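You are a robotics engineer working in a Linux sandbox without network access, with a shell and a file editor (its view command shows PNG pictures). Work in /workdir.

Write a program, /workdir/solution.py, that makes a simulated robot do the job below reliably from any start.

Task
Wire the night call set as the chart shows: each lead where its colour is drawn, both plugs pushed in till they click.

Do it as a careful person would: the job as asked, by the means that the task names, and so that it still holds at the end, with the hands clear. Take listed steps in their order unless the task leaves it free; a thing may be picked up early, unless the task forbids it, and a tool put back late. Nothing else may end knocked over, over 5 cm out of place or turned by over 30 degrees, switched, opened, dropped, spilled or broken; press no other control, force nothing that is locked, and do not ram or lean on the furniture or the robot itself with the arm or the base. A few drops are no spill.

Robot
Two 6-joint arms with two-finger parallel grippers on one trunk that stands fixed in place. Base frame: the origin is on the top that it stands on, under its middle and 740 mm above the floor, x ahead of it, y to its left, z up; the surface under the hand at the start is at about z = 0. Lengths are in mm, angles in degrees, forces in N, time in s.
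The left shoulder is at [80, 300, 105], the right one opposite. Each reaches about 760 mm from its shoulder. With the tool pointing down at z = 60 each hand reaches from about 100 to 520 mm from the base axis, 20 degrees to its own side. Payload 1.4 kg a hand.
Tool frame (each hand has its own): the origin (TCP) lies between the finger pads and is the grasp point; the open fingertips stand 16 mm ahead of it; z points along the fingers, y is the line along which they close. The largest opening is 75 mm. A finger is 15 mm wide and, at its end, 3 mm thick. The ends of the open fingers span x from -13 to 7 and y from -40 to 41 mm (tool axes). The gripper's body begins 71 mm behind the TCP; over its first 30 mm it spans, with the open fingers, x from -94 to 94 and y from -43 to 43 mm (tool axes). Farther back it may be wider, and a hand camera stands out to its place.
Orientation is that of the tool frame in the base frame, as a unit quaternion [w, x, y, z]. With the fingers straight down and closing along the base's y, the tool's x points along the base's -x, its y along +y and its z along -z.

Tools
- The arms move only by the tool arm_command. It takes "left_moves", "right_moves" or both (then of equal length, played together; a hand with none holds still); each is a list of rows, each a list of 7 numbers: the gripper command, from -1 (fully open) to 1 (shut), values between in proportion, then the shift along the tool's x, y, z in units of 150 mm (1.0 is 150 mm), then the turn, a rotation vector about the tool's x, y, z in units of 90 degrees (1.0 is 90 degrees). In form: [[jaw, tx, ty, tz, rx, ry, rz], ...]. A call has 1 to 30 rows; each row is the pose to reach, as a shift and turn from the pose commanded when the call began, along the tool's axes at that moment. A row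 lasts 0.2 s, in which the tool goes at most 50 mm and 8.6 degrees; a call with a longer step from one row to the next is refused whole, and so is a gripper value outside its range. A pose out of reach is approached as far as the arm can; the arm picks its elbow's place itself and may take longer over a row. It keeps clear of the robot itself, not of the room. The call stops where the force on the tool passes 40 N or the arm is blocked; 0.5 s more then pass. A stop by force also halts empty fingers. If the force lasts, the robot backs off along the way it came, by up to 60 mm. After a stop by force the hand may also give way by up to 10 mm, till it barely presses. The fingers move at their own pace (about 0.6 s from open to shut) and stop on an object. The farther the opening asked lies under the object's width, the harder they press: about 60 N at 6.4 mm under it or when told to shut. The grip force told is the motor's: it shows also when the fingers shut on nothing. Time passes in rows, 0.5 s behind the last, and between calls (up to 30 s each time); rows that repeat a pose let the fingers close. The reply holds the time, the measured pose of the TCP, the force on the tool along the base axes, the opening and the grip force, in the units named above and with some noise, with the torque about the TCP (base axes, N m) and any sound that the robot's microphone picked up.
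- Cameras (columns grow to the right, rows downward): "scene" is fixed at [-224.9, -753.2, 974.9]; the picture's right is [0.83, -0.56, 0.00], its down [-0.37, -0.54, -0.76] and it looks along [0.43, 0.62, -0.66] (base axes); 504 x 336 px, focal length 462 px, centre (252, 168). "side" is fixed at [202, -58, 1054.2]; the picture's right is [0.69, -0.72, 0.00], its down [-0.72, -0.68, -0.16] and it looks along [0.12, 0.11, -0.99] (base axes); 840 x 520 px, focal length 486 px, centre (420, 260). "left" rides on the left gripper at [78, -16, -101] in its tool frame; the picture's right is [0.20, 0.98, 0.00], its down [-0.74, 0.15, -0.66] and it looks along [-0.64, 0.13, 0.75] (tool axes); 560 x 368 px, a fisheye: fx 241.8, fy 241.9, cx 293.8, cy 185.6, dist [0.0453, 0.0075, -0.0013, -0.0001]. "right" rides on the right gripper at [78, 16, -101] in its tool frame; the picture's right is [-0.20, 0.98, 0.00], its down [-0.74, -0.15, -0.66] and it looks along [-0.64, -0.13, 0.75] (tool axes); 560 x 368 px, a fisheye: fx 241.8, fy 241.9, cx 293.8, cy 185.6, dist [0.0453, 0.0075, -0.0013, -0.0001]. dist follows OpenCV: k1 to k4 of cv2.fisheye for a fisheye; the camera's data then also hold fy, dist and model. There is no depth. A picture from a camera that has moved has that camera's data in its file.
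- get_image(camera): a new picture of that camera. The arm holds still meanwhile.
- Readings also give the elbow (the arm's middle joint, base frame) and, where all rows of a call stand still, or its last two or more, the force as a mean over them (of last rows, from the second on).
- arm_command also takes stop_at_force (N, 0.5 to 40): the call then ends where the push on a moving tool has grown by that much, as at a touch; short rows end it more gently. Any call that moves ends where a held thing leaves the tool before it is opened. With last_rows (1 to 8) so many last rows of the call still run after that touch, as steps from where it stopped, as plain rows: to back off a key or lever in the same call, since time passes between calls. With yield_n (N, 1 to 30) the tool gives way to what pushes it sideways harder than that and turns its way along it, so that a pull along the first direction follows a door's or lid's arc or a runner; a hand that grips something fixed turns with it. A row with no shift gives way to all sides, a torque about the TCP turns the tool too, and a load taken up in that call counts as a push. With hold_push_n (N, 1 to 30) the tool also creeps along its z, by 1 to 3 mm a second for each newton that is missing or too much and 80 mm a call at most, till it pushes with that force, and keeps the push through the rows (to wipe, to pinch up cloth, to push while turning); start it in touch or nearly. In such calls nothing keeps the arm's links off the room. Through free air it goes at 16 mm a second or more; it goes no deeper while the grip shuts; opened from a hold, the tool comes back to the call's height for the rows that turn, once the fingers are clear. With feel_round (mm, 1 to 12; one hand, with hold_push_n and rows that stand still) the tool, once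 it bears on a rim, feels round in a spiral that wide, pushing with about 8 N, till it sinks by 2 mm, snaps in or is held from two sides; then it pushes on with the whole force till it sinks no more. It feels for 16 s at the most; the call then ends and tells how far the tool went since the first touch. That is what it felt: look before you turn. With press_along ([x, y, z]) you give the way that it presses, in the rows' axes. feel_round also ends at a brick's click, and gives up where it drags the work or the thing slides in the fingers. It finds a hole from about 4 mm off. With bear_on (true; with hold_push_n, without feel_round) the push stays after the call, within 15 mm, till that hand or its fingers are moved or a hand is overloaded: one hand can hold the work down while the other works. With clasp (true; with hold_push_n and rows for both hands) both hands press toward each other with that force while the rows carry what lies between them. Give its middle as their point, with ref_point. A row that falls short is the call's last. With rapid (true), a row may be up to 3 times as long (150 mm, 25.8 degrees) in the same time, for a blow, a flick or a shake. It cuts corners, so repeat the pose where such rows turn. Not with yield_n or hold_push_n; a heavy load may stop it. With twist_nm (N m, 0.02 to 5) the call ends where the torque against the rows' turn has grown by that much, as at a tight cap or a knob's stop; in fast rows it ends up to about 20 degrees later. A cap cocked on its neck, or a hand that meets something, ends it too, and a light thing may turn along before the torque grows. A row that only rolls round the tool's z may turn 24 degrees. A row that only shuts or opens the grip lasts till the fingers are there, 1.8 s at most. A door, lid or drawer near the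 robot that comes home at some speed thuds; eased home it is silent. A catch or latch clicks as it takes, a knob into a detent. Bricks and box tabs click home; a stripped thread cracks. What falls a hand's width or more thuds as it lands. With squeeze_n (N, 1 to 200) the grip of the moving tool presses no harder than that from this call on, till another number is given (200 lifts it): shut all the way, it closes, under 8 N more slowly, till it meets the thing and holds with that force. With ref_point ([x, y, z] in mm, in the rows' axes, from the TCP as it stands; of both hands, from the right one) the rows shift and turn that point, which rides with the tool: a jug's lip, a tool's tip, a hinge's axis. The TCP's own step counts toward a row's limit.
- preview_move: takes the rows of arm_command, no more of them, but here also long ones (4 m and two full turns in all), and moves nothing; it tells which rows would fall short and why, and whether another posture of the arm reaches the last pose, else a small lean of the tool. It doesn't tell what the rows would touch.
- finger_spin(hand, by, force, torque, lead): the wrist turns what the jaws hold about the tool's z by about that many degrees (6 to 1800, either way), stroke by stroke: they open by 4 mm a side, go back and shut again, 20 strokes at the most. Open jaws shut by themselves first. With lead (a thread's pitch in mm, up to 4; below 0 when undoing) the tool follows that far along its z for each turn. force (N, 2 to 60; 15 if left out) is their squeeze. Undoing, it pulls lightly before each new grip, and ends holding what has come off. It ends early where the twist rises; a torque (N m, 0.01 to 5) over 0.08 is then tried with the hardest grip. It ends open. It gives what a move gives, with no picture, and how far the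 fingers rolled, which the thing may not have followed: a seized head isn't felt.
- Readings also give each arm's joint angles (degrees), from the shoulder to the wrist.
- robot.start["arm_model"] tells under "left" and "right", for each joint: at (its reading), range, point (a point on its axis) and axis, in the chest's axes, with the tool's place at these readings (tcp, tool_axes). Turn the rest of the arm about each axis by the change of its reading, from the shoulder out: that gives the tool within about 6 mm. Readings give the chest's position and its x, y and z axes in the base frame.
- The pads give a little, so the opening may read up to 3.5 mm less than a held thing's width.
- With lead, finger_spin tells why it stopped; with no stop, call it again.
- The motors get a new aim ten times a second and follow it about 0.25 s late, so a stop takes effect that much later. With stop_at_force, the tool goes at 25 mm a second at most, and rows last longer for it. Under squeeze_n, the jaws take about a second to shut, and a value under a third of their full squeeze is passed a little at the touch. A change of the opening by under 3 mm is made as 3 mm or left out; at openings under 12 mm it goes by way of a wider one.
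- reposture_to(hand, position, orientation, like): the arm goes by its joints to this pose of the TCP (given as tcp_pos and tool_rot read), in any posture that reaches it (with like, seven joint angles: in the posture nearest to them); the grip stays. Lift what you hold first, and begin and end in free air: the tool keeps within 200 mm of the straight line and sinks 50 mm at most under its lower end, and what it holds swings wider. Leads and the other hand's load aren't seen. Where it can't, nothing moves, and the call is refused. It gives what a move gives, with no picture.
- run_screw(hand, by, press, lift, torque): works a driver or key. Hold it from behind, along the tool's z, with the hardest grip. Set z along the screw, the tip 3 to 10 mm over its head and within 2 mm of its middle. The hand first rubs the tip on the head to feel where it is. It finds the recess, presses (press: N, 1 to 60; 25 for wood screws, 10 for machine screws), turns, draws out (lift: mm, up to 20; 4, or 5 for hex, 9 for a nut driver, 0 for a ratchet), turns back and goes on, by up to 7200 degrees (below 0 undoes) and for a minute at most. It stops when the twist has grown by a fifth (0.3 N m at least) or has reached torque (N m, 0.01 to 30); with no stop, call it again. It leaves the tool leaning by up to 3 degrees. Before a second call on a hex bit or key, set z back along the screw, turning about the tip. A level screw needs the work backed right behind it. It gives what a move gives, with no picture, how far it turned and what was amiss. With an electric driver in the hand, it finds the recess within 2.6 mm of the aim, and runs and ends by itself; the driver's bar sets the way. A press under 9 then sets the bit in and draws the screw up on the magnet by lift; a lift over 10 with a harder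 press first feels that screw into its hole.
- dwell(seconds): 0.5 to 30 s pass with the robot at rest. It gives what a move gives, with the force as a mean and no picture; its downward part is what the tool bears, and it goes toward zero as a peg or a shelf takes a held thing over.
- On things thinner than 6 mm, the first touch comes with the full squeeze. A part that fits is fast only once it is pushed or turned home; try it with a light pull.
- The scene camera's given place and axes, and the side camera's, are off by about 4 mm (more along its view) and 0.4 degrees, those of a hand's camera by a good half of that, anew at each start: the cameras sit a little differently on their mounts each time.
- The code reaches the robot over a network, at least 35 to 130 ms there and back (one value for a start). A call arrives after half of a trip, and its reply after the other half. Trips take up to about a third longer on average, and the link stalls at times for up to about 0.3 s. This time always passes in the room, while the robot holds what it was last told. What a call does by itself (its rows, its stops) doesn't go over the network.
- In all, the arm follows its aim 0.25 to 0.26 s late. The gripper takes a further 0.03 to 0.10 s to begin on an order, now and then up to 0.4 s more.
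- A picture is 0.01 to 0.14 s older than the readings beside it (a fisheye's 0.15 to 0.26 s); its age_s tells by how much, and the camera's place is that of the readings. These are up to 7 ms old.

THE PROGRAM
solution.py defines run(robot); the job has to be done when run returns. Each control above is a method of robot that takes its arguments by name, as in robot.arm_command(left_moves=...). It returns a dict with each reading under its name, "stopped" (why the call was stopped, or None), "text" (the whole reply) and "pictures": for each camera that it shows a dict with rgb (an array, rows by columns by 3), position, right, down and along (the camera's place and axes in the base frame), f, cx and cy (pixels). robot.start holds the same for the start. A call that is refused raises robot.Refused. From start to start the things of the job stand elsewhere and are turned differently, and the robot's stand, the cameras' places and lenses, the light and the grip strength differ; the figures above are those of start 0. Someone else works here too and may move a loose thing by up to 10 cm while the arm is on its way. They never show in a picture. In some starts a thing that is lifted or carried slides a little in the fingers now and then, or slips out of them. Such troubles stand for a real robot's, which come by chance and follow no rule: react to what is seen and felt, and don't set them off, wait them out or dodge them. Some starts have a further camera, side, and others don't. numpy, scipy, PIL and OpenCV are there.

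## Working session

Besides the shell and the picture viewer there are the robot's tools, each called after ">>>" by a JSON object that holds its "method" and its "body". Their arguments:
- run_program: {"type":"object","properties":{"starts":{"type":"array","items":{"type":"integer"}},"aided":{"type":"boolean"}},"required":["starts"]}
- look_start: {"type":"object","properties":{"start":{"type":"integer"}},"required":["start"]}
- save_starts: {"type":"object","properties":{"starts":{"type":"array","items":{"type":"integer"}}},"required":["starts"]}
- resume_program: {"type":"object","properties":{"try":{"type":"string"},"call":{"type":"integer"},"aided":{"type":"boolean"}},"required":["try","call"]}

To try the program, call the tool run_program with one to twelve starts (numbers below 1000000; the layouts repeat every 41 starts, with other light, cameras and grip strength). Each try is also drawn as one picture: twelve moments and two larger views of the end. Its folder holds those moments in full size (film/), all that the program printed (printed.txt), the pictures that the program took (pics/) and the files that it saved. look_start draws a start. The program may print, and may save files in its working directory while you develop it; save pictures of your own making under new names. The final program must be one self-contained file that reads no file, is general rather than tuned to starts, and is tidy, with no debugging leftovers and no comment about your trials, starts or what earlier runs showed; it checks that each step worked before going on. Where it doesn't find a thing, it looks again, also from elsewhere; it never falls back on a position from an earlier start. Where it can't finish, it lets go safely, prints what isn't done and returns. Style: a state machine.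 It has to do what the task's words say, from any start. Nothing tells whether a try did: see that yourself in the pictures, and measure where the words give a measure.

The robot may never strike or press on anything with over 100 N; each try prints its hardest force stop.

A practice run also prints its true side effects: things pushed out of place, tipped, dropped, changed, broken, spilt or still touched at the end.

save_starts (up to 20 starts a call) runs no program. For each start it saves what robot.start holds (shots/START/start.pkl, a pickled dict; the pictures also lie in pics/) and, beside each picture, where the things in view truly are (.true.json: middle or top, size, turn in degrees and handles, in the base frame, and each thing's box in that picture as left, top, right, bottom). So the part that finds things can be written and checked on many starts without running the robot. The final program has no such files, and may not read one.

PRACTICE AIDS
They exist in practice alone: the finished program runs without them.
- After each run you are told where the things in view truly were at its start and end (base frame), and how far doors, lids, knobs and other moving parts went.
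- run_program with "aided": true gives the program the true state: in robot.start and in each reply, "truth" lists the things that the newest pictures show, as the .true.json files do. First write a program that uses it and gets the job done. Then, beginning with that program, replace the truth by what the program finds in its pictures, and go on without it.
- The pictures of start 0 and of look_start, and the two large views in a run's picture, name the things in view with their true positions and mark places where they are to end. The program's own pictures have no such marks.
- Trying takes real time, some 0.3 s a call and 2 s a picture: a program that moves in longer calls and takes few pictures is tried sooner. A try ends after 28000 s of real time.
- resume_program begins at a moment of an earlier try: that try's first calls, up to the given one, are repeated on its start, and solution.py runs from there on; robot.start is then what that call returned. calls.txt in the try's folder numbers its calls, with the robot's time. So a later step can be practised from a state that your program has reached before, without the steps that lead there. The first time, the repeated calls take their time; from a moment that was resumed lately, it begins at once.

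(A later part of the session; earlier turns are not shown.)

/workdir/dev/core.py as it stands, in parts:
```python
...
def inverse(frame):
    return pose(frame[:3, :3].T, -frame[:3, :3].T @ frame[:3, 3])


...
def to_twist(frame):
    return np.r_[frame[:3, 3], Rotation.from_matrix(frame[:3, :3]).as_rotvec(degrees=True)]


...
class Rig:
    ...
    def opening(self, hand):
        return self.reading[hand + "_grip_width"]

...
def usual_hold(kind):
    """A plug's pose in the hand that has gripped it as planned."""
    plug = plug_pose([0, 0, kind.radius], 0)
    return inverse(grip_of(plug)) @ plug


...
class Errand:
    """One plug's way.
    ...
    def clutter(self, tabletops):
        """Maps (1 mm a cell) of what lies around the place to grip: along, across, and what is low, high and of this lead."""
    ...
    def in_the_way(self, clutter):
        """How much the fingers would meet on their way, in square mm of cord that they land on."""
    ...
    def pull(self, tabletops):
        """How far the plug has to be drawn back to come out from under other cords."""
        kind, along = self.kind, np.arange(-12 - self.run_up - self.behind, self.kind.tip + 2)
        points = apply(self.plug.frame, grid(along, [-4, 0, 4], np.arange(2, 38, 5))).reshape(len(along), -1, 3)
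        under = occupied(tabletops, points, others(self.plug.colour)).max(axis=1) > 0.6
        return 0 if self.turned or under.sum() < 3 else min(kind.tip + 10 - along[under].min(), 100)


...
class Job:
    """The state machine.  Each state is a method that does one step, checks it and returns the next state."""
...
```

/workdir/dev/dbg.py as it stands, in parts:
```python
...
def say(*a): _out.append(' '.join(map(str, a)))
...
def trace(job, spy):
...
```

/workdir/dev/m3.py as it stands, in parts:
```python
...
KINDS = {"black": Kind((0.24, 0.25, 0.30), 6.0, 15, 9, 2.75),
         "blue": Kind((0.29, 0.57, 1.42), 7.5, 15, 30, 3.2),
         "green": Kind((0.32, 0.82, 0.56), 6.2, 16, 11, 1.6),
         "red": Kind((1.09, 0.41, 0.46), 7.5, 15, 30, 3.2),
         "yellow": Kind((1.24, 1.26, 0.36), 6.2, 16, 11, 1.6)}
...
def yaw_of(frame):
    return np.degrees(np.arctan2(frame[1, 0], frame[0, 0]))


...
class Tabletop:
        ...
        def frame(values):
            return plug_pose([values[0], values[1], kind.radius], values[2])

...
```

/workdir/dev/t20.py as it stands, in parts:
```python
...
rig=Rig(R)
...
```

```bash
cd /workdir/dev; cat m5.py
```

```text
# ---------------------------------------------------------------------------------------------------- planning

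TILT = 34
CARRY_HEIGHT = 130
CORNER = np.array([6.0, 0, 16])
CAMERA_CASE = grid((62, 96), (-34, 0, 34), (-118, -84))
# Sections of a finger (tool axes): z, the x of its front and back edges, and its thickness.
FINGER_SECTIONS = np.array([[16, -6, 6, 3], [-10, -25, 7, 8], [-35, -43, 7, 24], [-52, -65, 7, 25], [-62, -94, 7, 25]])


def fingers_at(point, yaw, tilt=TILT):
    """The hand's pose that has the lowest corner of its fingers at a point."""
    tool = hand_pose(point, yaw, tilt)
    return shifted(tool, -tool[:3, :3] @ CORNER)


def grip_of(frame, height=0.0, turned=False):
    """The hand's pose for gripping a plug or cord on the table from behind or, turned, from its front."""
    return fingers_at([*apply(frame, [6 if turned else -6, 0, 0])[:2], height], yaw_of(frame) + 180 * turned)


def usual_hold(kind):
    """A plug's pose in the hand that has gripped it as planned."""
    plug = plug_pose([0, 0, kind.radius], 0)
    return inverse(grip_of(plug)) @ plug


def plug_facing(socket, kind, roll, offset, turn=(0, 0, 0)):
    """The pose of a plug, rolled about its pin, that has its tip at an offset from a socket's mouth, turned about that mouth."""
    mouth = from_twist([0, SOCKET_Y[socket], SOCKET_Z, *turn]) @ from_twist([0, 0, 0, roll, 0, 0])
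    return mouth @ plug_pose(np.add([-kind.tip, 0, 0], offset), 0)


def raised(tool, height):
    return shifted(tool, [0, 0, max(0, height - tool[2, 3])])


def lifted_off(tool):
    """The pose in which the open fingers have left what they gripped."""
    return tool @ pose(np.eye(3), [-13, 0, -34])


def bearing(tool):
    """The yaw along which a hand's camera looks."""
    return np.degrees(np.arctan2(-tool[0, 1], tool[1, 1]))


def hand_fits(tool, opening, filled):
    """Whether the hand can come down to this pose past the units and the plugs in the filled sockets."""
    sections = np.linspace(FINGER_SECTIONS[:-1], FINGER_SECTIONS[1:], 5).reshape(-1, 4)
    finger = np.concatenate([grid(np.linspace(front, back, 4), [opening / 2, opening / 2 + thickness], [z])
                             for z, front, back, thickness in sections])
    x, y, z = apply(tool, np.r_[finger, finger * [1, -1, 1], BODY, CAMERA_CASE]).T
    top = np.select([x > 14, x > -3, x > -14], [100, 87, 17], -10) * (np.abs(y) < 375)
    for socket in filled:
        top = np.maximum(top, 53 * ((x > -52) & (np.abs(y - SOCKET_Y[socket]) < 11)))
    return not np.any((top > 0) & (z < top))


class Errand:
    """One plug's way.

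    A hand grips the plug, or its cord some length behind it.  Where other cords lie over the plug, the fingers come
    down behind them and run up to the plug, which shoves them aside.  The hand takes the plug to a socket, or lays it
    down so that the gripped part comes to a spot.
    """
    RUN_UPS = (0, 8, 16, 24, 32, 42, 52, 64)

    def __init__(self, plug, hand, frame, behind=0, turned=False):
        self.plug, self.kind, self.hand, self.frame, self.behind, self.turned = plug, plug.kind, hand, frame, behind, turned
        self.radius = 2.0 if behind else plug.kind.radius
        self.opening = 2 * self.radius + (16 if behind else 12)
        self.run_up = 0
        self.socket = self.roll = self.spot = None

    def tool(self, height, frame=None):
        return grip_of(self.frame if frame is None else frame, height, self.turned)

    def landing(self):
        """The pose that the fingers come down at."""
        return self.frame @ pose(np.eye(3), [-self.run_up, 0, 0])

    def landing_opening(self):
        return self.opening if self.run_up < 24 else 15

    def clutter(self, tabletops):
        """Maps (1 mm a cell) of what lies around the place to grip: along, across, and what is low, high and of this lead."""
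        along, across = np.arange(-80, 12), np.arange(-17, 18)
        ground = pose(self.frame[:3, :3], self.frame[:3, 3] * [1, 1, 0]) @ plug_pose([0, 0, 0], 180 * self.turned)
        points = apply(ground, grid(along, across, [2, 6, 10, 14, 19, 25, 32, 40])).reshape(-1, 8, 3)
        foreign = occupied(tabletops, points, others(self.plug.colour)).reshape(len(along), len(across), 8)
        own = occupied(tabletops, points[:, :2], [self.plug.colour]).reshape(len(along), len(across), 2)
        return along[:, None], np.abs(across), foreign[..., :4].max(axis=2), foreign[..., 4:].max(axis=2), own.max(axis=2)

    def in_the_way(self, clutter):
        """How much the fingers would meet on their way, in square mm of cord that they land on."""
        along, across, low, high, own = clutter
        under = (along >= -13 - self.run_up) & (along <= 7 - self.run_up)
        passed = (along > 7 - self.run_up) & (along <= 7) & (across < self.opening / 2 + 3)
        fingers = np.interp(across - self.landing_opening() / 2, [1, 5], [1, 0])
        beside = across > np.where(along > -20, self.radius + 4, 7)
        return float((under * fingers * np.maximum(low, 0.3 * high * (across < 5))).sum()
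                     + 0.04 * (passed * low).sum() + 0.5 * ((under * fingers + passed) * beside * own).sum())

    def pull(self, tabletops):
        """How far the plug has to be drawn back to come out from under other cords."""
        kind, along = self.kind, np.arange(-12 - self.run_up - self.behind, self.kind.tip + 2)
        points = apply(self.plug.frame, grid(along, [-4, 0, 4], np.arange(2, 38, 5))).reshape(len(along), -1, 3)
        under = occupied(tabletops, points, others(self.plug.colour)).max(axis=1) > 0.6
        return 0 if self.turned or under.sum() < 3 else min(kind.tip + 10 - along[under].min(), 100)


class Planner:
    """Chooses what to do next with the plugs that lie on the table.

    A lead is wired from the plug that leads the way, so that its legs don't cross, and before the leads that would
    come to lie on it.  Tried holds the places where something was done before: these are shunned.
    """

    def __init__(self, rig, wiring, filled, tabletops, plugs, tried):
        self.rig, self.wiring, self.filled, self.tabletops, self.plugs = rig, wiring, filled, tabletops, plugs
        self.tried = tried

    def sockets(self, colour, filled):
        return [socket for socket, wanted in enumerate(self.wiring) if wanted == colour and (socket in self.filled) == filled]

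    def tries(self, colour, places, within):
        return sum(np.linalg.norm((places - place)[..., :2], axis=-1) < within for other, place in self.tried if other == colour)

    def can_grip(self, hand, tool, spare=8):
        return hand_fits(tool, 28, self.filled) and all(self.rig.reach(hand, raised(tool, z), spare) is not None
                                                        for z in (0, CARRY_HEIGHT))

    def roll_at(self, hand, socket, held=None):
        """How the hand is rolled at a socket, or None if it can't serve it.

        Leaning toward its own side, a hand reaches farther across and shares the push among its wrist's joints.
        """
        kind = KINDS[self.wiring[socket]]
        for roll in np.array([38, 25, 10]) * (-1 if hand == "left" else 1):
            home = plug_facing(socket, kind, roll, [kind.pin, 0, 0]) @ inverse(usual_hold(kind) if held is None else held)
            if (hand_fits(home, 2 * kind.radius + 12, self.filled) and self.rig.reach(hand, home, 26) is not None
                    and self.rig.reach(hand, raised(home, CARRY_HEIGHT), 12) is not None):
                return roll
        return None

    def best_run_up(self, errand):
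        """Give the errand the run-up with which the fingers meet least, and tell what that costs."""
        clutter, costs = errand.clutter(self.tabletops), {}
        for errand.run_up in [0] if errand.behind or errand.turned else Errand.RUN_UPS:
            if not errand.run_up or self.rig.reach(errand.hand, errand.tool(0, errand.landing()), 6) is not None:
                costs[errand.run_up] = (errand.in_the_way(clutter) + errand.run_up / 10
                                        + 20 * self.tries(errand.plug.colour, errand.landing()[:3, 3], 12))
        errand.run_up = min(costs, key=costs.get)
        return costs[errand.run_up] + 5 * self.tries(errand.plug.colour, errand.frame[:3, 3], 40)

    def encloses(self, plug, other):
        """Whether another lead's plug lies beside this plug's cord, where that cord would sweep it along."""
        behind, beside, _ = apply(inverse(plug.frame), other.position)
        return other.colour != plug.colour and -190 < behind < -45 and abs(beside) < 36

    def lead_cost(self, colour):
        """What speaks against wiring this lead next."""
        if self.sockets(colour, True):
            return -25
        ys, cost = SOCKET_Y[self.sockets(colour, False)], 0
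        for other in [plug for plug in self.plugs if plug.colour != colour]:
            enclosing = [plug.colour for plug in self.plugs if self.encloses(plug, other)]
            draped = np.interp(max(ys.min() - other.position[1], other.position[1] - ys.max()), [10, 40], [1, 0])
            cost += draped * (4 if enclosing else 2) + 8 * (colour in enclosing)
        return cost

    def socket_cost(self, plug, socket):
        """What speaks against this socket: crossing the lead's other leg, and keeping the hand from plugs that lie before it."""
        y, cost = SOCKET_Y[socket], 0
        for other in [other for other in self.plugs if other is not plug]:
            cost += (4 * np.interp(abs(other.position[1] - y), [25, 50], [1, 0]) * np.interp(other.position[0], [-110, -70], [0, 1])
                     * (3 if other.colour == plug.colour else 1))
            if other.colour == plug.colour:
                side = np.sign(plug.position[1] - other.position[1])
                cost += 5 * (side != np.sign(y - SOCKET_Y[self.sockets(plug.colour, False)].mean()))
                cost += 7 * (side != np.sign(y - other.position[1]))
        return cost

    def free_spot(self, errand):
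        """A clear place to lay the plug down in, best of all one from where a hand can easily take it to a socket."""
        plug, radius = errand.plug, errand.kind.radius
        places = grid(np.arange(-244, -99, 12), np.arange(-408, 409, 12), [radius])
        around = grid(np.arange(-36, 40, 3), np.arange(-27, 28, 3), [3 - radius])
        costs = cords_at(self.tabletops, places[:, None] + around, others(plug.colour)) @ np.exp(-(around[:, :2] ** 2).sum(axis=1) / 30 ** 2)
        costs += np.linalg.norm(places - plug.position, axis=1) / 100 + 10 * self.tries(plug.colour, places, 45)
        for other in self.plugs:
            costs += 50 * (np.linalg.norm(places - other.position, axis=1) < 45)
        for socket in self.sockets(plug.colour, True):
            costs += np.maximum(np.linalg.norm(places - [errand.behind - 40, SOCKET_Y[socket], 0], axis=1) - 290 + errand.behind, 0)
        order = np.argsort(costs)
        order = order[np.sort(np.unique(places[order] // 48, axis=0, return_index=True)[1])]
        takers = [hand for hand in HANDS if any(self.roll_at(hand, socket) for socket in self.sockets(plug.colour, False))]
        spots = []
        for yaw in np.sign(plug.yaw) * np.array([0, 35, 60, 80]) if errand.turned else [0]:
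            for cost, place in zip(costs[order], places[order]):
                lying = plug_pose(place, yaw)
                sprung = shifted(lying, 45 * unit(plug.position - place + 1e-6) * [0, 1, 0])
                spot = shifted(lying, [0, 0, errand.frame[2, 3] - radius] - errand.behind * heading(yaw))
                if cost < 50 and self.can_grip(errand.hand, errand.tool(0, spot)):
                    able = [hand for hand in HANDS if self.can_grip(hand, grip_of(lying))]
                    handy = any(hand in takers and self.can_grip(hand, grip_of(sprung)) for hand in able)
                    spots += [(cost + abs(yaw) / 8 + 25 * (not handy), spot)] * bool(able)
                    if handy:
                        break
        return min(spots, key=lambda spot: spot[0])[1] if spots else None

    def ways(self, plug):
        """The errands that bring a plug on, each with its cost.  The spot of one without a socket is still to be found."""
        found = []
        for hand in HANDS:
            taking = Errand(plug, hand, plug.frame)
            if self.can_grip(hand, taking.tool(0)):
                cost = self.best_run_up(taking) + 3 * (not self.can_grip(hand, taking.tool(0), 22))
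                found.append((cost + 16, taking))
                for socket in self.sockets(plug.colour, False):
                    errand = copy.copy(taking)
                    errand.socket, errand.roll = socket, self.roll_at(hand, socket)
                    if errand.roll:
                        across = abs(SOCKET_Y[socket] - self.rig.shoulder(hand)[1])
                        found.append((cost + self.socket_cost(plug, socket) + across / 200, errand))
        if not any(cost < 30 for cost, _ in found):
            for behind, frame in [(0, plug.frame), *follow_cord(self.tabletops, plug)]:
                for errand in [Errand(plug, hand, frame, behind, turned) for hand in HANDS for turned in (False, True)]:
                    if (behind or errand.turned) and self.can_grip(errand.hand, errand.tool(0)):
                        found.append((28 + behind / 8 + 4 * errand.turned + self.best_run_up(errand), errand))
        return [(cost + self.lead_cost(plug.colour), errand) for cost, errand in found]

    def reseating(self):
        """The errand for a plug that sticks in its socket without having clicked, if there is one."""
        for socket, colour in enumerate(self.wiring):
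            lying = sum(plug.colour == colour for plug in self.plugs)
            if socket not in self.filled and lying < len(self.sockets(colour, False)) and in_socket(self.tabletops, socket, colour):
                for hand in sorted(HANDS, key=lambda hand: abs(SOCKET_Y[socket] - self.rig.shoulder(hand)[1])):
                    roll = self.roll_at(hand, socket)
                    if roll:
                        frame = plug_facing(socket, KINDS[colour], roll, [0.7 * KINDS[colour].pin, 0, 0])
                        errand = Errand(Sighting(self.tabletops[0], colour, frame, 1, 1), hand, frame)
                        errand.socket, errand.roll = socket, roll
                        return errand
        return None

    def choose(self):
        for _, errand in sorted((way for plug in self.plugs for way in self.ways(plug)), key=lambda way: way[0])[:12]:
            if errand.socket is None:
                errand.spot = self.free_spot(errand)
            if errand.socket is not None or errand.spot is not None:
                return errand
        return None
```

```bash
cd /workdir/dev; cat m6.py
```

```text
# ---------------------------------------------------------------------------------------------------- the job

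class Job:
    """The state machine.  Each state is a method that does one step, checks it and returns the next state."""
    # The cameras' x and z, the hands' tilt, and how far apart they go.
    LOOKOUTS = [(-235, 255, 7, 0), (-268, 235, -8, 0), (-160, 220, 4, 70)]
    CHART_LOOKOUTS = [("left", -150, 40, 280), ("right", -150, -40, 280), ("left", -90, 60, 260), ("right", -90, -60, 300)]
    PECKS = [(0, 0), (0, 0), (0, 2), (0, -2), (2, 0), (-2, 0)]
    MOST_ROUNDS, MOST_TROUBLES = 70, 25

    def __init__(self, robot):
        self.rig = Rig(robot)
        self.wiring, self.filled, self.unlocated = None, set(), set(HANDS)
        self.tabletops, self.plugs, self.tried = [], [], []
        self.errand = self.held = self.lead = self.empty_sag = None
        self.pecks = self.presses = self.troubles = self.rounds = 0

    def run(self, state=None):
        state = state or self.begin
        while state:
            try:
                state = state()
            except (Trouble, ValueError, IndexError, cv2.error) as trouble:
                print("trouble in %s: %s" % (state.__name__, trouble))
                self.troubles += 1
                state = self.recover if self.troubles < self.MOST_TROUBLES + 5 else self.finish

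    # ------------------------------------------------------------ helpers

    def missing(self, colour):
        """How many plugs of a colour aren't in yet."""
        return 2 - sum(self.wiring[socket] == colour for socket in self.filled)

    def planner(self):
        return Planner(self.rig, self.wiring, self.filled, self.tabletops, self.plugs, self.tried)

    def lookout(self, hand, x, y, z, tilt):
        """The pose that has the hand's camera at a point, tilted as little more than asked as the wrist allows."""
        for tilt in range(tilt, tilt + 40, 2):
            tool = hand_pose([0, 0, 0], 0, tilt)
            tool = shifted(tool, [x, y, z] - (tool @ self.rig.calibration.mount(hand))[:3, 3])
            if self.rig.reach(hand, tool, 4) is not None:
                return tool
        raise Trouble("a lookout is out of reach")

    def parked(self, hand):
        x, z, tilt, _ = self.LOOKOUTS[0]
        return self.lookout(hand, x, self.rig.shoulder(hand)[1] + (130 if hand == "left" else -130), z, tilt)

    def way_to(self, hand, goal, height=95):
        """Up, across and down to a goal."""
        first, last = raised(self.rig.tool(hand), height), raised(goal, height)
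        halfway = hand_pose((first[:3, 3] + last[:3, 3]) / 2, (bearing(first) + bearing(last)) / 2, TILT)
        return [first] + [halfway] * int(abs(bearing(first) - bearing(last)) > 100) + [last, goal]

    def go_alone(self, hand, goal):
        """Bring one hand to a goal while the other makes room."""
        other = HANDS[hand == "left"]
        self.rig.move({hand: self.way_to(hand, goal), other: [self.parked(other)]}, rest=1)

    def look_over(self, x, z, tilt, shift):
        """What the hands' cameras show of the table, each from two places."""
        rig, tabletops = self.rig, []
        middle = (rig.shoulder("left")[1] + rig.shoulder("right")[1]) / 2
        stops = [(290 + shift, np.clip(shift - 95, middle - 200, middle - 40)),
                 (np.clip(95 - shift, middle + 40, middle + 200), -290 - shift)]
        for stop in sorted(stops, key=lambda stop: sum(abs(rig.tool(hand)[1, 3] - y) for hand, y in zip(HANDS, stop))):
            rig.move({hand: self.way_to(hand, self.lookout(hand, x, y, z, tilt)) for hand, y in zip(HANDS, stop)}, rest=1)
            for hand in HANDS:
                view = rig.look(hand, search=hand in self.unlocated)
                self.unlocated = self.unlocated - {hand} if view.marks else self.unlocated | {hand}
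                tabletops += [Tabletop(view)] if view.marks else []
        return tabletops

    def tip_in_hand(self):
        return apply(self.held, [self.errand.kind.tip, 0, 0])

    def tip(self, tool):
        """Where the held plug's tip is from its socket's mouth."""
        return apply(tool, self.tip_in_hand()) - [0, SOCKET_Y[self.errand.socket], SOCKET_Z]

    def facing(self, depth, turn=(0, 0, 0)):
        errand = self.errand
        return plug_facing(errand.socket, errand.kind, errand.roll, [depth, *self.PECKS[self.pecks]], turn) @ inverse(self.held)

    def beside_socket(self):
        """The hand's pose in which its camera sees the held plug against the plain front of the unit."""
        y = SOCKET_Y[self.errand.socket]
        neighbour = SOCKET_Y[np.abs(SOCKET_Y - y).argsort()[1]]
        return shifted(self.facing(-20), [0, 15 * np.sign(neighbour - y), -2])

    def pushing(self, depth, force, turn=(0, 0, 0)):
        """The aim that pushes the plug along its socket with a force."""
        return self.rig.pushing(self.errand.hand, self.facing(depth, turn), self.tip_in_hand(), force) + self.lead

    def lean(self, depth, force, turn=(0, 0, 0), rows=2):
        """Push, and tell how deep the plug is then and by what turn it is askew."""
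        rig, hand = self.rig, self.errand.hand
        rig.send({hand: np.linspace(rig.aim[hand], self.pushing(depth, force, turn), rows + 1)[1:]})
        tool = rig.bent_tool(hand, self.tip_in_hand(), force)
        return self.tip(tool)[0], np.degrees(np.cross([1, 0, 0], (tool @ self.held)[:3, 0]))

    def rock(self, depth, force, turn, angle):
        """Push while the plug's rear end goes round in a small circle, which frees the joints of their friction."""
        circle = np.linspace(0, 2 * np.pi, 7)
        rocks = angle * np.c_[1.5 * np.sin(circle), np.cos(circle), np.sin(circle)]
        self.rig.send({self.errand.hand: [self.pushing(depth, force, np.add(turn, rock)) for rock in rocks]})

    def shut(self):
        rig, hand = self.rig, self.errand.hand
        self.empty_sag, self.pecks, self.presses = rig.sag[hand], 0, 0
        rig.set_jaw(hand, 0)
        self.check_hold()

    def check_hold(self):
        """A plug has to show its width; a cord sinks into the pads, and has only to be alone between them."""
        opening = self.rig.opening(self.errand.hand)
        if opening > 4.5 if self.errand.behind else abs(opening - (2 * self.errand.radius - 1.5)) > 1.5:
            self.held = None
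            raise Trouble("the fingers are shut on %.1f mm" % opening)

    # ------------------------------------------------------------ finding things

    def begin(self):
        rig = self.rig
        for hand in HANDS:
            rig.calibration.locate(View(rig.robot.start["pictures"][hand], hand, rig.angles[hand], rig.opening(hand)), True)
        for hand in HANDS:
            rig.rest_aim(hand)
        return self.survey

    def survey(self):
        """Look over the table and the sockets, from further places while plugs are missing."""
        self.rig.jaw = {hand: 20.0 if self.wiring else 75.0 for hand in HANDS}
        self.errand, self.tabletops, seen = None, [], []
        for lookout in self.LOOKOUTS:
            tabletops = self.look_over(*lookout)
            self.tabletops += tabletops
            self.filled = {socket for socket in self.filled if in_socket(self.tabletops, socket, self.wiring[socket]) is not False}
            seen = distinct(seen + [plug for tabletop in tabletops for plug in tabletop.plugs(filter(self.missing, KINDS))])
            self.plugs = [plug for colour in KINDS for plug in [plug for plug in seen if plug.colour == colour][:self.missing(colour)]]
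            if len(self.tabletops) >= 4 and sum(plug.fit > 0.75 for plug in self.plugs) == len(SOCKET_Y) - len(self.filled):
                break
        if not self.tabletops:
            raise Trouble("the set isn't seen")
        return self.choose if self.wiring else self.read_chart

    def read_chart(self):
        for hand, x, y, z in self.CHART_LOOKOUTS:
            self.go_alone(hand, self.lookout(hand, x, y, z, 72))
            self.wiring = wiring_on_chart(self.rig.look(hand, learn=False))
            if self.wiring:
                return self.choose
        raise Trouble("the chart can't be read")

    def choose(self):
        self.rounds += 1
        if len(self.filled) == len(SOCKET_Y) or self.rounds > self.MOST_ROUNDS or self.troubles >= self.MOST_TROUBLES:
            return self.finish
        self.errand = self.planner().reseating()
        if self.errand:
            return self.regrip
        self.errand = self.planner().choose()
        if self.errand is None:
            raise Trouble("no plug can be reached")
        return self.approach

    # ------------------------------------------------------------ taking a plug

    def approach(self):
        """Hover over the place to grip, and look at it closely."""
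        rig, errand, hand = self.rig, self.errand, self.errand.hand
        planned, expected = errand.frame, self.planner().best_run_up(errand)
        rig.jaw[hand] = 0.0
        self.go_alone(hand, errand.tool(60, planned @ pose(np.eye(3), [-min(errand.run_up, 25), 0, 0])))
        tabletop = Tabletop(rig.look(hand))
        self.tabletops.append(tabletop)
        seen = sorted(tabletop.plugs([errand.plug.colour], errand.plug.position, 45),
                      key=lambda plug: np.linalg.norm(plug.position - errand.plug.position))
        if seen:
            self.plugs[self.plugs.index(errand.plug)] = errand.plug = seen[0]
        if errand.behind:
            frame = tabletop.fit_cord(errand.plug.colour, planned)
        else:
            frame = seen[0].frame if seen else planned if tabletop.covers(errand.plug) else None
        if frame is None:
            raise Trouble("the %s lead isn't where it was" % errand.plug.colour)
        errand.frame, moved = frame, to_twist(inverse(planned) @ frame)
        if np.linalg.norm(moved[:3]) > 15 or abs(moved[5]) > 25 or self.planner().best_run_up(errand) > expected + 15:
            return self.choose
        return self.reach_down if self.planner().can_grip(hand, errand.tool(0), 3) else self.choose

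    def reach_down(self):
        """Come down with shut fingers, so that no cord gets between them, open them low, and run up to the place to grip."""
        rig, errand, hand = self.rig, self.errand, self.errand.hand
        landing, height = errand.landing(), -2 if errand.behind else 0
        rig.move({hand: [errand.tool(50, landing), errand.tool(2 * errand.kind.radius + 5, landing)]}, pace=20)
        rig.set_jaw(hand, errand.landing_opening())
        rig.move({hand: [errand.tool(height, landing)]}, pace=6, touching=True)
        if errand.run_up:
            rig.set_jaw(hand, errand.opening)
            rig.move({hand: [errand.tool(height)]}, pace=8, touching=True)
        miss = apply(rig.look(hand).tool(), CORNER) - apply(errand.tool(0), CORNER)
        if miss[2] > 4 or np.linalg.norm(miss) > 8:
            raise Trouble("the fingers are held off the %s lead" % errand.plug.colour)
        return self.grip

    def grip(self):
        rig, errand, hand = self.rig, self.errand, self.errand.hand
        self.shut()
        held = inverse(rig.look(hand).tool()) @ errand.frame
        along, across = unit(held[:3, 0] * [1, 0, 1]), np.array([0, np.sign(held[1, 1]), 0])
        self.held = pose(np.stack([along, across, np.cross(along, across)], axis=1), held[:3, 3] * [1, 0, 1])
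        pull, tool = errand.pull(self.tabletops), shifted(rig.tool(hand), [0, 0, 4])
        while pull > 0 and rig.reach(hand, shifted(tool, -pull * errand.frame[:3, 0]), 2) is None:
            pull -= 10
        if pull > 0:
            rig.move({hand: [tool, shifted(tool, -pull * errand.frame[:3, 0])]}, pace=15, touching=True)
        return self.lay_down if errand.socket is None else self.carry

    def regrip(self):
        """Take hold of a plug that sticks in its socket."""
        rig, errand, hand = self.rig, self.errand, self.errand.hand
        goal = errand.frame @ inverse(usual_hold(errand.kind))
        rig.jaw[hand] = errand.opening
        self.go_alone(hand, lifted_off(goal))
        rig.look(hand)
        rig.move({hand: [goal]}, pace=6, touching=True)
        self.shut()
        self.held, self.lead = usual_hold(errand.kind), rig.aim[hand] - rig.angles[hand] - rig.sag[hand]
        return self.withdraw

    def lay_down(self):
        """Put the gripped part on its spot.  A plug that hangs by its cord is trailed into line on the way."""
        rig, errand, hand = self.rig, self.errand, self.errand.hand
        self.tried += [(errand.plug.colour, errand.spot[:3, 3])]
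        goal = shifted(errand.spot @ inverse(self.held), [0, 0, 0.5])
        goal = shifted(goal, [0, 0, max(0, -apply(goal, CORNER)[2])])
        trail = 0.7 * errand.behind * errand.spot[:3, 0]
        rig.move({hand: self.way_to(hand, shifted(goal, trail + [0, 0, 14]), 85) + [shifted(goal, [0, 0, 10])]}, pace=28, touching=True)
        rig.move({hand: [goal]}, pace=6, touching=True)
        return self.release

    def release(self):
        rig, hand = self.rig, self.errand.hand
        rig.set_jaw(hand, self.errand.opening)
        if self.empty_sag is not None:
            rig.sag[hand] = self.empty_sag
        self.held = self.empty_sag = None
        rig.move({hand: [lifted_off(rig.tool(hand))]}, pace=15, touching=True)
        return self.survey

    # ------------------------------------------------------------ plugging it in

    def carry(self):
        """Lift the cord clear of the other leads, and bring the plug over its socket."""
        rig, hand = self.rig, self.errand.hand
        rig.move({hand: self.way_to(hand, raised(self.beside_socket(), 100), CARRY_HEIGHT)}, pace=30)
        self.check_hold()
        rig.look(hand)
        return self.inspect

    def inspect(self):
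        """See how the plug sits in the fingers now."""
        rig, errand, hand = self.rig, self.errand, self.errand.hand
        rig.move({hand: [self.beside_socket()]}, pace=18, rest=1)
        self.check_hold()
        held = fit_held(rig.look(hand), errand.plug.colour, self.held, self.wood(hand))
        if held is not None:
            self.held, errand.roll = held, self.planner().roll_at(hand, errand.socket, held)
        if errand.roll is None:
            raise Trouble("the plug sits askew in the fingers")
        rig.move({hand: [self.facing(-15)]}, pace=12, touching=True)
        return self.align

    def wood(self, hand):
        return np.median([tabletop.wood for tabletop in self.tabletops if tabletop.view.hand == hand], axis=0)

    def align(self):
        """Bring the pin in line with the socket, just short of it."""
        rig, hand, trim = self.rig, self.errand.hand, np.zeros(6)
        for attempt in range(5):
            goal = self.facing(-5)
            rig.settle(hand, self.facing(-13), goal, trim)
            miss = np.linalg.norm((self.tip(rig.look(hand).tool()) - self.tip(goal))[1:])
            if miss < 0.8 + 0.15 * attempt:
                break
            trim = np.clip(trim + 0.8 * (rig.angles_at(hand, goal) - rig.angles[hand]), -2.5, 2.5)
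        self.check_hold()
        if miss > 3:
            raise Trouble("the plug can't be brought in line")
        self.lead = rig.aim[hand] - rig.angles[hand] - rig.sag[hand]
        return self.enter

    def enter(self):
        """Push lightly; a pin that stays on the socket's rim is tried again a little beside."""
        rig = self.rig
        rig.clicked = False
        self.lean(-1, 1, rows=3)
        self.lean(0, 7, rows=5)
        depth, _ = self.lean(5, 10)
        if depth < 3.5 and not rig.clicked:
            self.rock(5, 10, (0, 0, 0), 1.5)
            depth, _ = self.lean(5, 11)
        if depth > 3.5 or rig.clicked:
            return self.press
        self.lean(-8, 0, rows=3)
        if self.pecks + 1 == len(self.PECKS):
            raise Trouble("the plug doesn't find its socket")
        self.pecks += 1
        return self.inspect

    def press(self):
        """Push straight, and harder whenever the plug stands still, till it clicks."""
        rig, hand, pin = self.rig, self.errand.hand, self.errand.kind.pin
        force, strongest, turn, stalls = 10, min(rig.strongest(hand, self.tip_in_hand()), 28), np.zeros(3), 0
        depth, gain = self.tip(rig.bent_tool(hand, self.tip_in_hand(), force))[0], pin - 12
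        try:
            while not rig.clicked and stalls < 4:
                goal = min(depth + 5, pin + 1)
                if gain < 3:
                    stalls += force >= strongest
                    force = min(force + 3, strongest * (1 + 0.03 * stalls))
                    if force > 15:
                        self.rock(goal, force - 1, turn, 1.5 + 0.4 * stalls)
                if not rig.clicked:
                    reached, askew = self.lean(goal, force, turn)
                    depth, gain, turn = reached, reached - depth, np.clip(turn - 0.6 * askew, -3, 3)
            self.lean(min(depth, pin) if not rig.clicked else pin, 0, rows=3)
        except Trouble:
            self.check_hold()
        if not rig.clicked:
            return self.withdraw
        self.filled.add(self.errand.socket)
        return self.release

    def withdraw(self):
        """Draw out a plug that hasn't been heard to click.  One that is all the way in and holds fast is home."""
        rig, hand = self.rig, self.errand.hand
        depth = self.tip(rig.look(hand, learn=False).tool())[0]
        for force in range(-3, -20, -3):
            before = np.inf
            while -6 < depth < before - 2:
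                before, (depth, _) = depth, self.lean(depth - 5, force)
        self.lean(depth if depth > 0 else -12, 0, rows=3)
        self.presses += 1
        if depth > self.errand.kind.pin - 2:
            self.filled.add(self.errand.socket)
            return self.release
        if depth > -3 or self.presses > 1 + (self.errand.frame[2, 3] > 30):
            raise Trouble("the plug doesn't click")
        return self.inspect

    # ------------------------------------------------------------ when something went wrong, and the end

    def recover(self):
        """Lay down what the hand still holds, or else let go, and look anew."""
        rig, errand = self.rig, self.errand
        if errand is None:
            return self.survey if self.troubles < self.MOST_TROUBLES else self.finish
        self.tried.append((errand.plug.colour, errand.landing()[:3, 3]))
        if self.held is not None and errand.spot is None and rig.opening(errand.hand) > 5:
            errand.spot = self.planner().free_spot(errand)
            if errand.spot is not None:
                rig.move({errand.hand: [shifted(rig.tool(errand.hand), [-12, 0, 0])]}, pace=10, touching=True)
                return self.lay_down
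        return self.release

    def finish(self):
        """Leave the hands open and clear, and tell what isn't done."""
        for hand in HANDS:
            try:
                self.rig.set_jaw(hand, 40.0)
                self.rig.move({hand: self.way_to(hand, self.parked(hand))}, touching=True)
            except Trouble as trouble:
                print("the %s hand isn't parked: %s" % (hand, trouble))
        undone = [colour for colour in KINDS if self.missing(colour)]
        print("Not wired: " + ", ".join(undone) if undone else "All five leads are wired as the chart shows.")


def run(robot):
    Job(robot).run()
```

```bash
cd /workdir/dev; cat dbg.py build.py tr.sh pr.py tl.py off.py; nproc; ls ../runs
```

```text
import pickle, time, os, traceback
np.set_printoptions(precision=1, suppress=True, linewidth=220)
class Spy:
    def __init__(s, robot):
        s.robot, s.start, s.Refused, s.log = robot, robot.start, robot.Refused, [('start', {}, robot.start, {})]
        s.job = None; s.state = ''; s.first = 0
    def __getattr__(s, name):
        if name.startswith('__'): raise AttributeError(name)
        def call(**kw):
            r = getattr(s.robot, name)(**kw); s.log.append((name, kw, r, dict(state=s.state, n=s.first+len(s.log))))
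            for l in r['text'].split('\n'):
                if l.startswith('stopped') or (l.startswith('heard') and l != 'heard: snap'): say('     !!', l)
            return r
        return call
_print, _out = print, []
def say(*a): _out.append(' '.join(map(str, a)))
def print(*a): say(*a); _print(*a)
def truth(r, colour):
    return [(t['centre'], t['yaw']+90, t['tilt']-90) for t in r.get('truth', []) if t['name'] == colour + ' plug']
def snapshot(job):
    rig = {k: v for k, v in job.rig.__dict__.items() if k not in ('robot', 'chains', 'calibration', 'look')}
    cal = {k: v for k, v in job.rig.calibration.__dict__.items() if k in ('state', 'spread', 'last_angles')}
    return copy.deepcopy(dict(rig=rig, cal=cal, filled=job.filled, wiring=job.wiring, hand=job.errand and job.errand.hand))
def trace(job, spy):
    rig = job.rig; spy.snaps = {}
    def wrap(name):
        f = getattr(job, name)
        def g():
            spy.state = name; n = spy.first + len(spy.log) - 1; t = time.process_time()
            if name == 'survey': spy.snaps[n] = snapshot(job)
            try: return f()
            finally:
                e = job.errand; txt = ''
                if name == 'survey': txt = ' '.join('%s(%d,%d,%d f%.2f)' % (p.colour[:3], *p.position[:2], p.yaw, p.fit) for p in job.plugs) + ' marks ' + str([t_.view.marks for t_ in job.tabletops])
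                if name == 'choose' and e and job.missing(): txt = '%s %s(%d,%d,%d) behind %d turned %d way %.0f -> %s' % (e.hand, e.plug.colour, *e.plug.position[:2], e.plug.yaw, e.behind, e.turned, job.planner().hindrance(e), e.socket if e.spot is None else (e.spot[:2,3], round(yaw_of(e.spot))))
                if name == 'approach': txt = '%s yaw %.1f fit %.2f cord %.2f way %.0f pull %d' % (e.frame[:2,3], yaw_of(e.frame), e.plug.fit, e.plug.cord, e.in_the_way(job.tabletops[-1:]), e.pull())
                if name == 'grip' and job.held is not None: txt = 'held %s w %.1f sag %s' % (to_twist(inverse(usual_hold(e.kind)) @ job.held), rig.opening(e.hand), rig.sag[e.hand])
                say('#%d t%.0f cpu%.1f %s: %s' % (n, rig.reading['clock'], time.process_time()-t, name, txt))
        g.__name__ = name
        setattr(job, name, g)
    for name, f in list(Job.__dict__.items()):
        if callable(f) and name in STATES: wrap(name)
    look0, lean0 = rig.look, job.lean
    def look(hand, **kw):
        v = look0(hand, **kw); e = job.errand
        spy.log[-1][3].update(hand=hand, camera=v.camera, mount=v.mount, opening=v.opening, angles=v.angles, marks=v.marks, held=job.held, colour=e and e.plug.colour, socket=e and e.socket, plug=e and e.frame, set=rig.calibration.set_pose(), filled=set(job.filled))
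        if spy.state in ('carry', 'inspect', 'align', 'enter', 'withdraw') and job.held is not None and e.socket is not None:
            mine = apply(rig.calibration.set_pose() @ v.tool() @ job.held, [(e.kind.tip - e.kind.half - 9.5)/2, 0, 0])
            say('     look %s marks %d tip %s turn %s' % (spy.state, v.marks, job.tip(v.tool()), to_twist(v.tool() @ job.held)[3:]), [(np.array(t[0]) - mine, t[2]) for t in truth(spy.log[-1][2], e.plug.colour) if np.linalg.norm(np.array(t[0]) - mine) < 30])
        return v
    def lean(depth, force, *a, **kw):
        r = lean0(depth, force, *a, **kw)
        say('     lean %.1f %.0f -> %.1f askew %s e %.1f Fx %.0f %s' % (depth, force, r[0], r[1], np.abs(rig.aim[job.errand.hand]-rig.angles[job.errand.hand]).max(), rig.reading[job.errand.hand+'_ft_force'][0], 'CLICK' if rig.clicked else ''))
        return r
    rig.look, job.lean = look, lean
STATES = 'find_set read_chart survey search choose approach grip inspect carry align enter press withdraw regrip release lay_down recover check finish give_up'.split()
def run(robot):
    spy = Spy(robot); snap = None
    if 'RESUME' in globals():
        L = pickle.load(open('/workdir/runs/%s/log.pkl' % RESUME[0], 'rb')); spy.start = L['log'][0][2]; snap = L['snaps'][RESUME[1]]; spy.first = RESUME[1]; spy.log = [L['log'][0]]
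    job = Job(spy); trace(job, spy)
    if snap:
        job.rig.__dict__.update(snap['rig']); job.rig.calibration.__dict__.update(snap['cal']); job.filled, job.wiring = snap['filled'], snap['wiring']
        if snap['hand']:
            class P: kind = KINDS['red']; colour = 'red'
            job.errand = Errand(P, snap['hand'], np.eye(4))
    try: job.run(job.survey if snap else None)
    except Exception: print(traceback.format_exc())
    finally:
        print('FILLED', sorted(job.filled), 'troubles', job.troubles, 'rounds', job.rounds)
        open('trace.txt', 'w').write('\n'.join(_out) + '\n')
        pickle.dump(dict(log=spy.log, snaps=spy.snaps), open('log.pkl', 'wb'))
import sys,glob,os
os.chdir('/workdir/dev')
def source(extra=()):
    s=''.join(open(f).read() for f in sorted(glob.glob('m[0-9].py')))
    s=s.replace('@@TEMPLATE@@',open('template.txt').read())
    return s+''.join('\n\n'+open(f).read() for f in extra)
open('core.py','w').write(source())
if __name__=='__main__':
    open('../solution.py','w').write(source(sys.argv[1:]).rstrip()+'\n')
#!/bin/bash
# short trace
grep -v "^     l" /workdir/runs/$1/trace.txt | grep -v -E "(carry|align|enter|release|press|lay_down|recover|withdraw): $" | sed -E 's/ cpu[0-9.]+//; s/ marks \[.*//; s/ sag .*//; s/ f0\.9[0-9]//g; s/behind 0 turned 0 //' | cut -c1-200
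import sys,re
for run in sys.argv[1:]:
    cur='';looks=0;out=[]
    print(run)
    for l in open('/workdir/runs/%s/trace.txt'%run):
        m=re.search(r'choose: (\w+) (\w+)\(.*-> (\d)$',l.strip())
        if m: cur='%s %s %s'%(m[1][0],m[2][:3],m[3]); out=[]; looks=0
        if 'look align' in l: looks+=1
        m=re.search(r'look enter.* tip \[\s*(\S+)',l)
        if m: out.append('<%s>'%m[1])
        m=re.search(r'lean (\S+) (\S+) -> (\S+) askew \[\s*(\S+)\s+(\S+)\s+(\S+?)\s*\] e (\S+) Fx (\S+) ?(\w*)',l)
        if m and float(m[2])>7: out.append('%s:%s%s'%(m[2],m[3],'*' if m[9] else ''))
        if '!!' in l and out: out.append('STOP')
        if ' press:' in l: print('  ',cur,'looks',looks,' '.join(out)); out=[]; looks=0
import sys
from off import *
def surveys(L):
    ns=sorted(L['snaps']); out={n:[] for n in ns}
    for v,m,r in views(L,['survey']):
        out[max(n for n in ns if n<m['n'])].append(v)
    return out
def mosaic(V, s=0.75, x0=20, x1=-300, y0=400, y1=-380, z=4):
    xs,ys=np.arange(x0,x1,-1/s),np.arange(y0,y1,-1/s)
    P=np.stack(np.broadcast_arrays(xs[:,None],ys[None],float(z)),-1); best=np.full(P.shape[:2],np.inf); im=np.zeros(P.shape,np.float32)
    for v in V:
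        px=v.pixels(P); d=np.where(v.sample(v.free,px)>.9,np.linalg.norm(P-v.camera[:3,3],axis=-1),np.inf)
        g=170/np.median(v.rgb[v.free>0][:,0]); k=d<best; im[k]=v.sample(v.rgb,px)[k]*g; best=np.minimum(best,d)
    return np.ascontiguousarray(np.clip(im[...,::-1],0,255).astype(np.uint8))
if __name__=='__main__':
    L=load(sys.argv[1]); S=surveys(L); sel=[int(a) for a in sys.argv[2:]]
    sheet([text(mosaic(V),'#%d'%n) for n,V in S.items() if V and (not sel or sel[0]<=n<=sel[1])],3)
import build; from core import *; from view import load, sheet
np.set_printoptions(precision=2, suppress=True, linewidth=220)
def views(L, states=None):
    for name,kw,r,m in L['log']:
        if name=='get_image' and 'camera' in m and (states is None or m['state'] in states):
            v=View(r['pictures'][m['hand']], m['hand'], m['angles'], m['opening']); v.set_mount(m['mount']); v.camera=m['camera']; v.marks=m['marks']
            yield v,m,r
def bgr(v, gain=1.0): return np.ascontiguousarray(np.clip(v.rgb[:,:,::-1]*gain,0,255).astype(np.uint8))
def flip(im): return np.ascontiguousarray(im[::-1,::-1])
def text(im, s): cv2.putText(im,s,(4,16),0,0.5,(255,255,255),1,cv2.LINE_AA); return im
def crop_held(v, held, colour, Z=5, half=(34,46), gain=1.4, extra=()):
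    k=KINDS[colour]; c=np.round(v.pixels(np.array([-4.,0,16]), v.mount)).astype(int)
    x0,y0=c[0]-half[0],c[1]-half[1]
    im=cv2.resize(bgr(v,gain)[y0:y0+2*half[1],x0:x0+2*half[0]],None,fx=Z,fy=Z,interpolation=cv2.INTER_CUBIC)
    for H,col in ((held,(255,255,255)),)+tuple(extra):
      if H is not None:
        for rings in (k.grip,k.boot,k.rings((k.half,k.pin_radius),(k.tip,k.pin_radius))):
            cv2.polylines(im,[cv2.convexHull(((v.pixels(apply(H,rings),v.mount)+.5-[x0,y0])*Z).astype(np.int32))],True,col,1)
    return flip(im)
COL=dict(black=(255,255,255),blue=(255,80,0),green=(0,220,0),red=(0,0,255),yellow=(0,230,230))
def share_im(T):
    return np.clip(sum(T.shares[c][...,None]*np.array(COL[c]) for c in COL)*(0.3+0.7*T.view.free[...,None]),0,255).astype(np.uint8)
2
003_start0
004_start0
005_start0
006_start0
007_start0
008_start0
009_start0
010_start0
011_start0
012_start0
013_start0
014_start1
014_start2
014_start3
```

```bash
cd /workdir/dev; printf '\n\n' >> m3.py; tail -c 120 m3.py | cat -A | tail -4
python3 - <<'EOF'
s=open('dbg.py').read()
a=s.index("                if name == 'choose' and e")
b=s.index("                say('#%d t%.0f")
s=s[:a]+'''                try:
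                    if name == 'choose' and e and len(job.filled) < 10: txt = '%s %s(%d,%d,%d) behind %d turned %d runup %d way %.0f roll %s -> %s' % (e.hand, e.plug.colour, *e.plug.position[:2], e.plug.yaw, e.behind, e.turned, e.run_up, e.in_the_way(e.clutter(job.tabletops)), e.roll, e.socket if e.spot is None else (e.spot[:2,3], round(yaw_of(e.spot))))
                    if name == 'approach': txt = '%s yaw %.1f fit %.2f cord %.2f runup %d way %.0f pull %d' % (e.frame[:2,3], yaw_of(e.frame), e.plug.fit, e.plug.cord, e.run_up, e.in_the_way(e.clutter(job.tabletops)), e.pull(job.tabletops))
                    if name in ('grip', 'inspect') and job.held is not None: txt = 'held %s w %.1f roll %s sag %s' % (to_twist(inverse(usual_hold(e.kind)) @ job.held), rig.opening(e.hand), e.roll, rig.sag[e.hand])
                    if name == 'read_chart': txt = str(job.wiring)
                except Exception as x: txt = 'TRACEFAIL ' + repr(x)
'''+s[b:]
s=s.replace("STATES = 'find_set read_chart survey search choose approach grip","STATES = 'begin reach_down read_chart survey choose approach grip")
s=s.replace("""        if snap['hand']:
            class P: kind = KINDS['red']; colour = 'red'
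            job.errand = Errand(P, snap['hand'], np.eye(4))
""","""        job.unlocated, job.tried = set(), snap.get('tried', [])
""")
s=s.replace("hand=job.errand and job.errand.hand))","tried=job.tried))")
s=s.replace("job = Job(spy); trace(job, spy)","job = Job(spy); trace(job, spy); job.MOST_ROUNDS = globals().get('ROUNDS', 26)")
s=s.replace("if spy.state in ('carry', 'inspect', 'align', 'enter', 'withdraw')","if spy.state in ('inspect', 'align', 'enter', 'withdraw')")
s=s.replace("""            try: return f()
            finally:
                e = job""","""            try: return f()
            except (ValueError, IndexError, cv2.error): say(traceback.format_exc()); raise
            finally:
                t = time.process_time() - t; e = job""").replace("time.process_time()-t, name, txt","t, name, txt")
open('dbg.py','w').write(s)
EOF
cat view.py; cat t20.py | head -30; ls ../runs/014_start1; python3 build.py dbg.py
```

```text
, key=readings.count, default=None)$
    return best if readings.count(best) >= max(10, 0.8 * len(readings)) else None$
$
$
import pickle, cv2, numpy as np, sys
def load(run):
    return pickle.load(open(f'/workdir/runs/{run}/log.pkl','rb'))
def up(e):
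    im=e[2]['rgb'][:,:,::-1]
    return np.ascontiguousarray(im[::-1,::-1] if e[1] in('left','right') else im)
def sheet(ims,cols,out='/tmp/a.png',f=1):
    h=max(i.shape[0] for i in ims); w=max(i.shape[1] for i in ims)
    rows=(len(ims)+cols-1)//cols
    S=np.zeros((rows*h,cols*w,3),np.uint8)
    for k,i in enumerate(ims):
        S[k//cols*h:k//cols*h+i.shape[0],k%cols*w:k%cols*w+i.shape[1]]=i
    if f!=1: S=cv2.resize(S,None,fx=f,fy=f,interpolation=cv2.INTER_CUBIC if f>1 else cv2.INTER_AREA)
    cv2.imwrite(out,S)
from off import *
L=load('014_start3'); st=L['log'][0][2]
class R: start=st
rig=Rig(R)
print(rig.chains['left'].limits.T)
kind=KINDS['red']; held=usual_hold(kind); point=apply(held,[kind.tip,0,0])
for X in (410,487):
  print('face x',X)
  for y in (450,300,200,100,0,-100,-150,-200,-250,-300,-350):
    rig.calibration.state[:6]=[X,y-SOCKET_Y[4],0,0,0,0]
    row=[]
    for roll in (40,20,0,-15,-30,-45,-60,-75):
        g=facing(4,kind,held,[kind.pin,0,0],(roll,0,0))
        a=rig.reach('left',g,0)
        if a is None: row.append('      -       '); continue
        e=np.degrees(rig.torques('left',a,point,22)/rig.STIFFNESS)
        row.append('m%3d e%3d/%3d '%(rig.chains['left'].margin(a),np.abs(e).max(),rig.chains['left'].margin(a+e)))
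    print('%5d'%y,*row)
calls.txt
film
film.png
log.pkl
pics
printed.txt
solution.py
trace.txt
```

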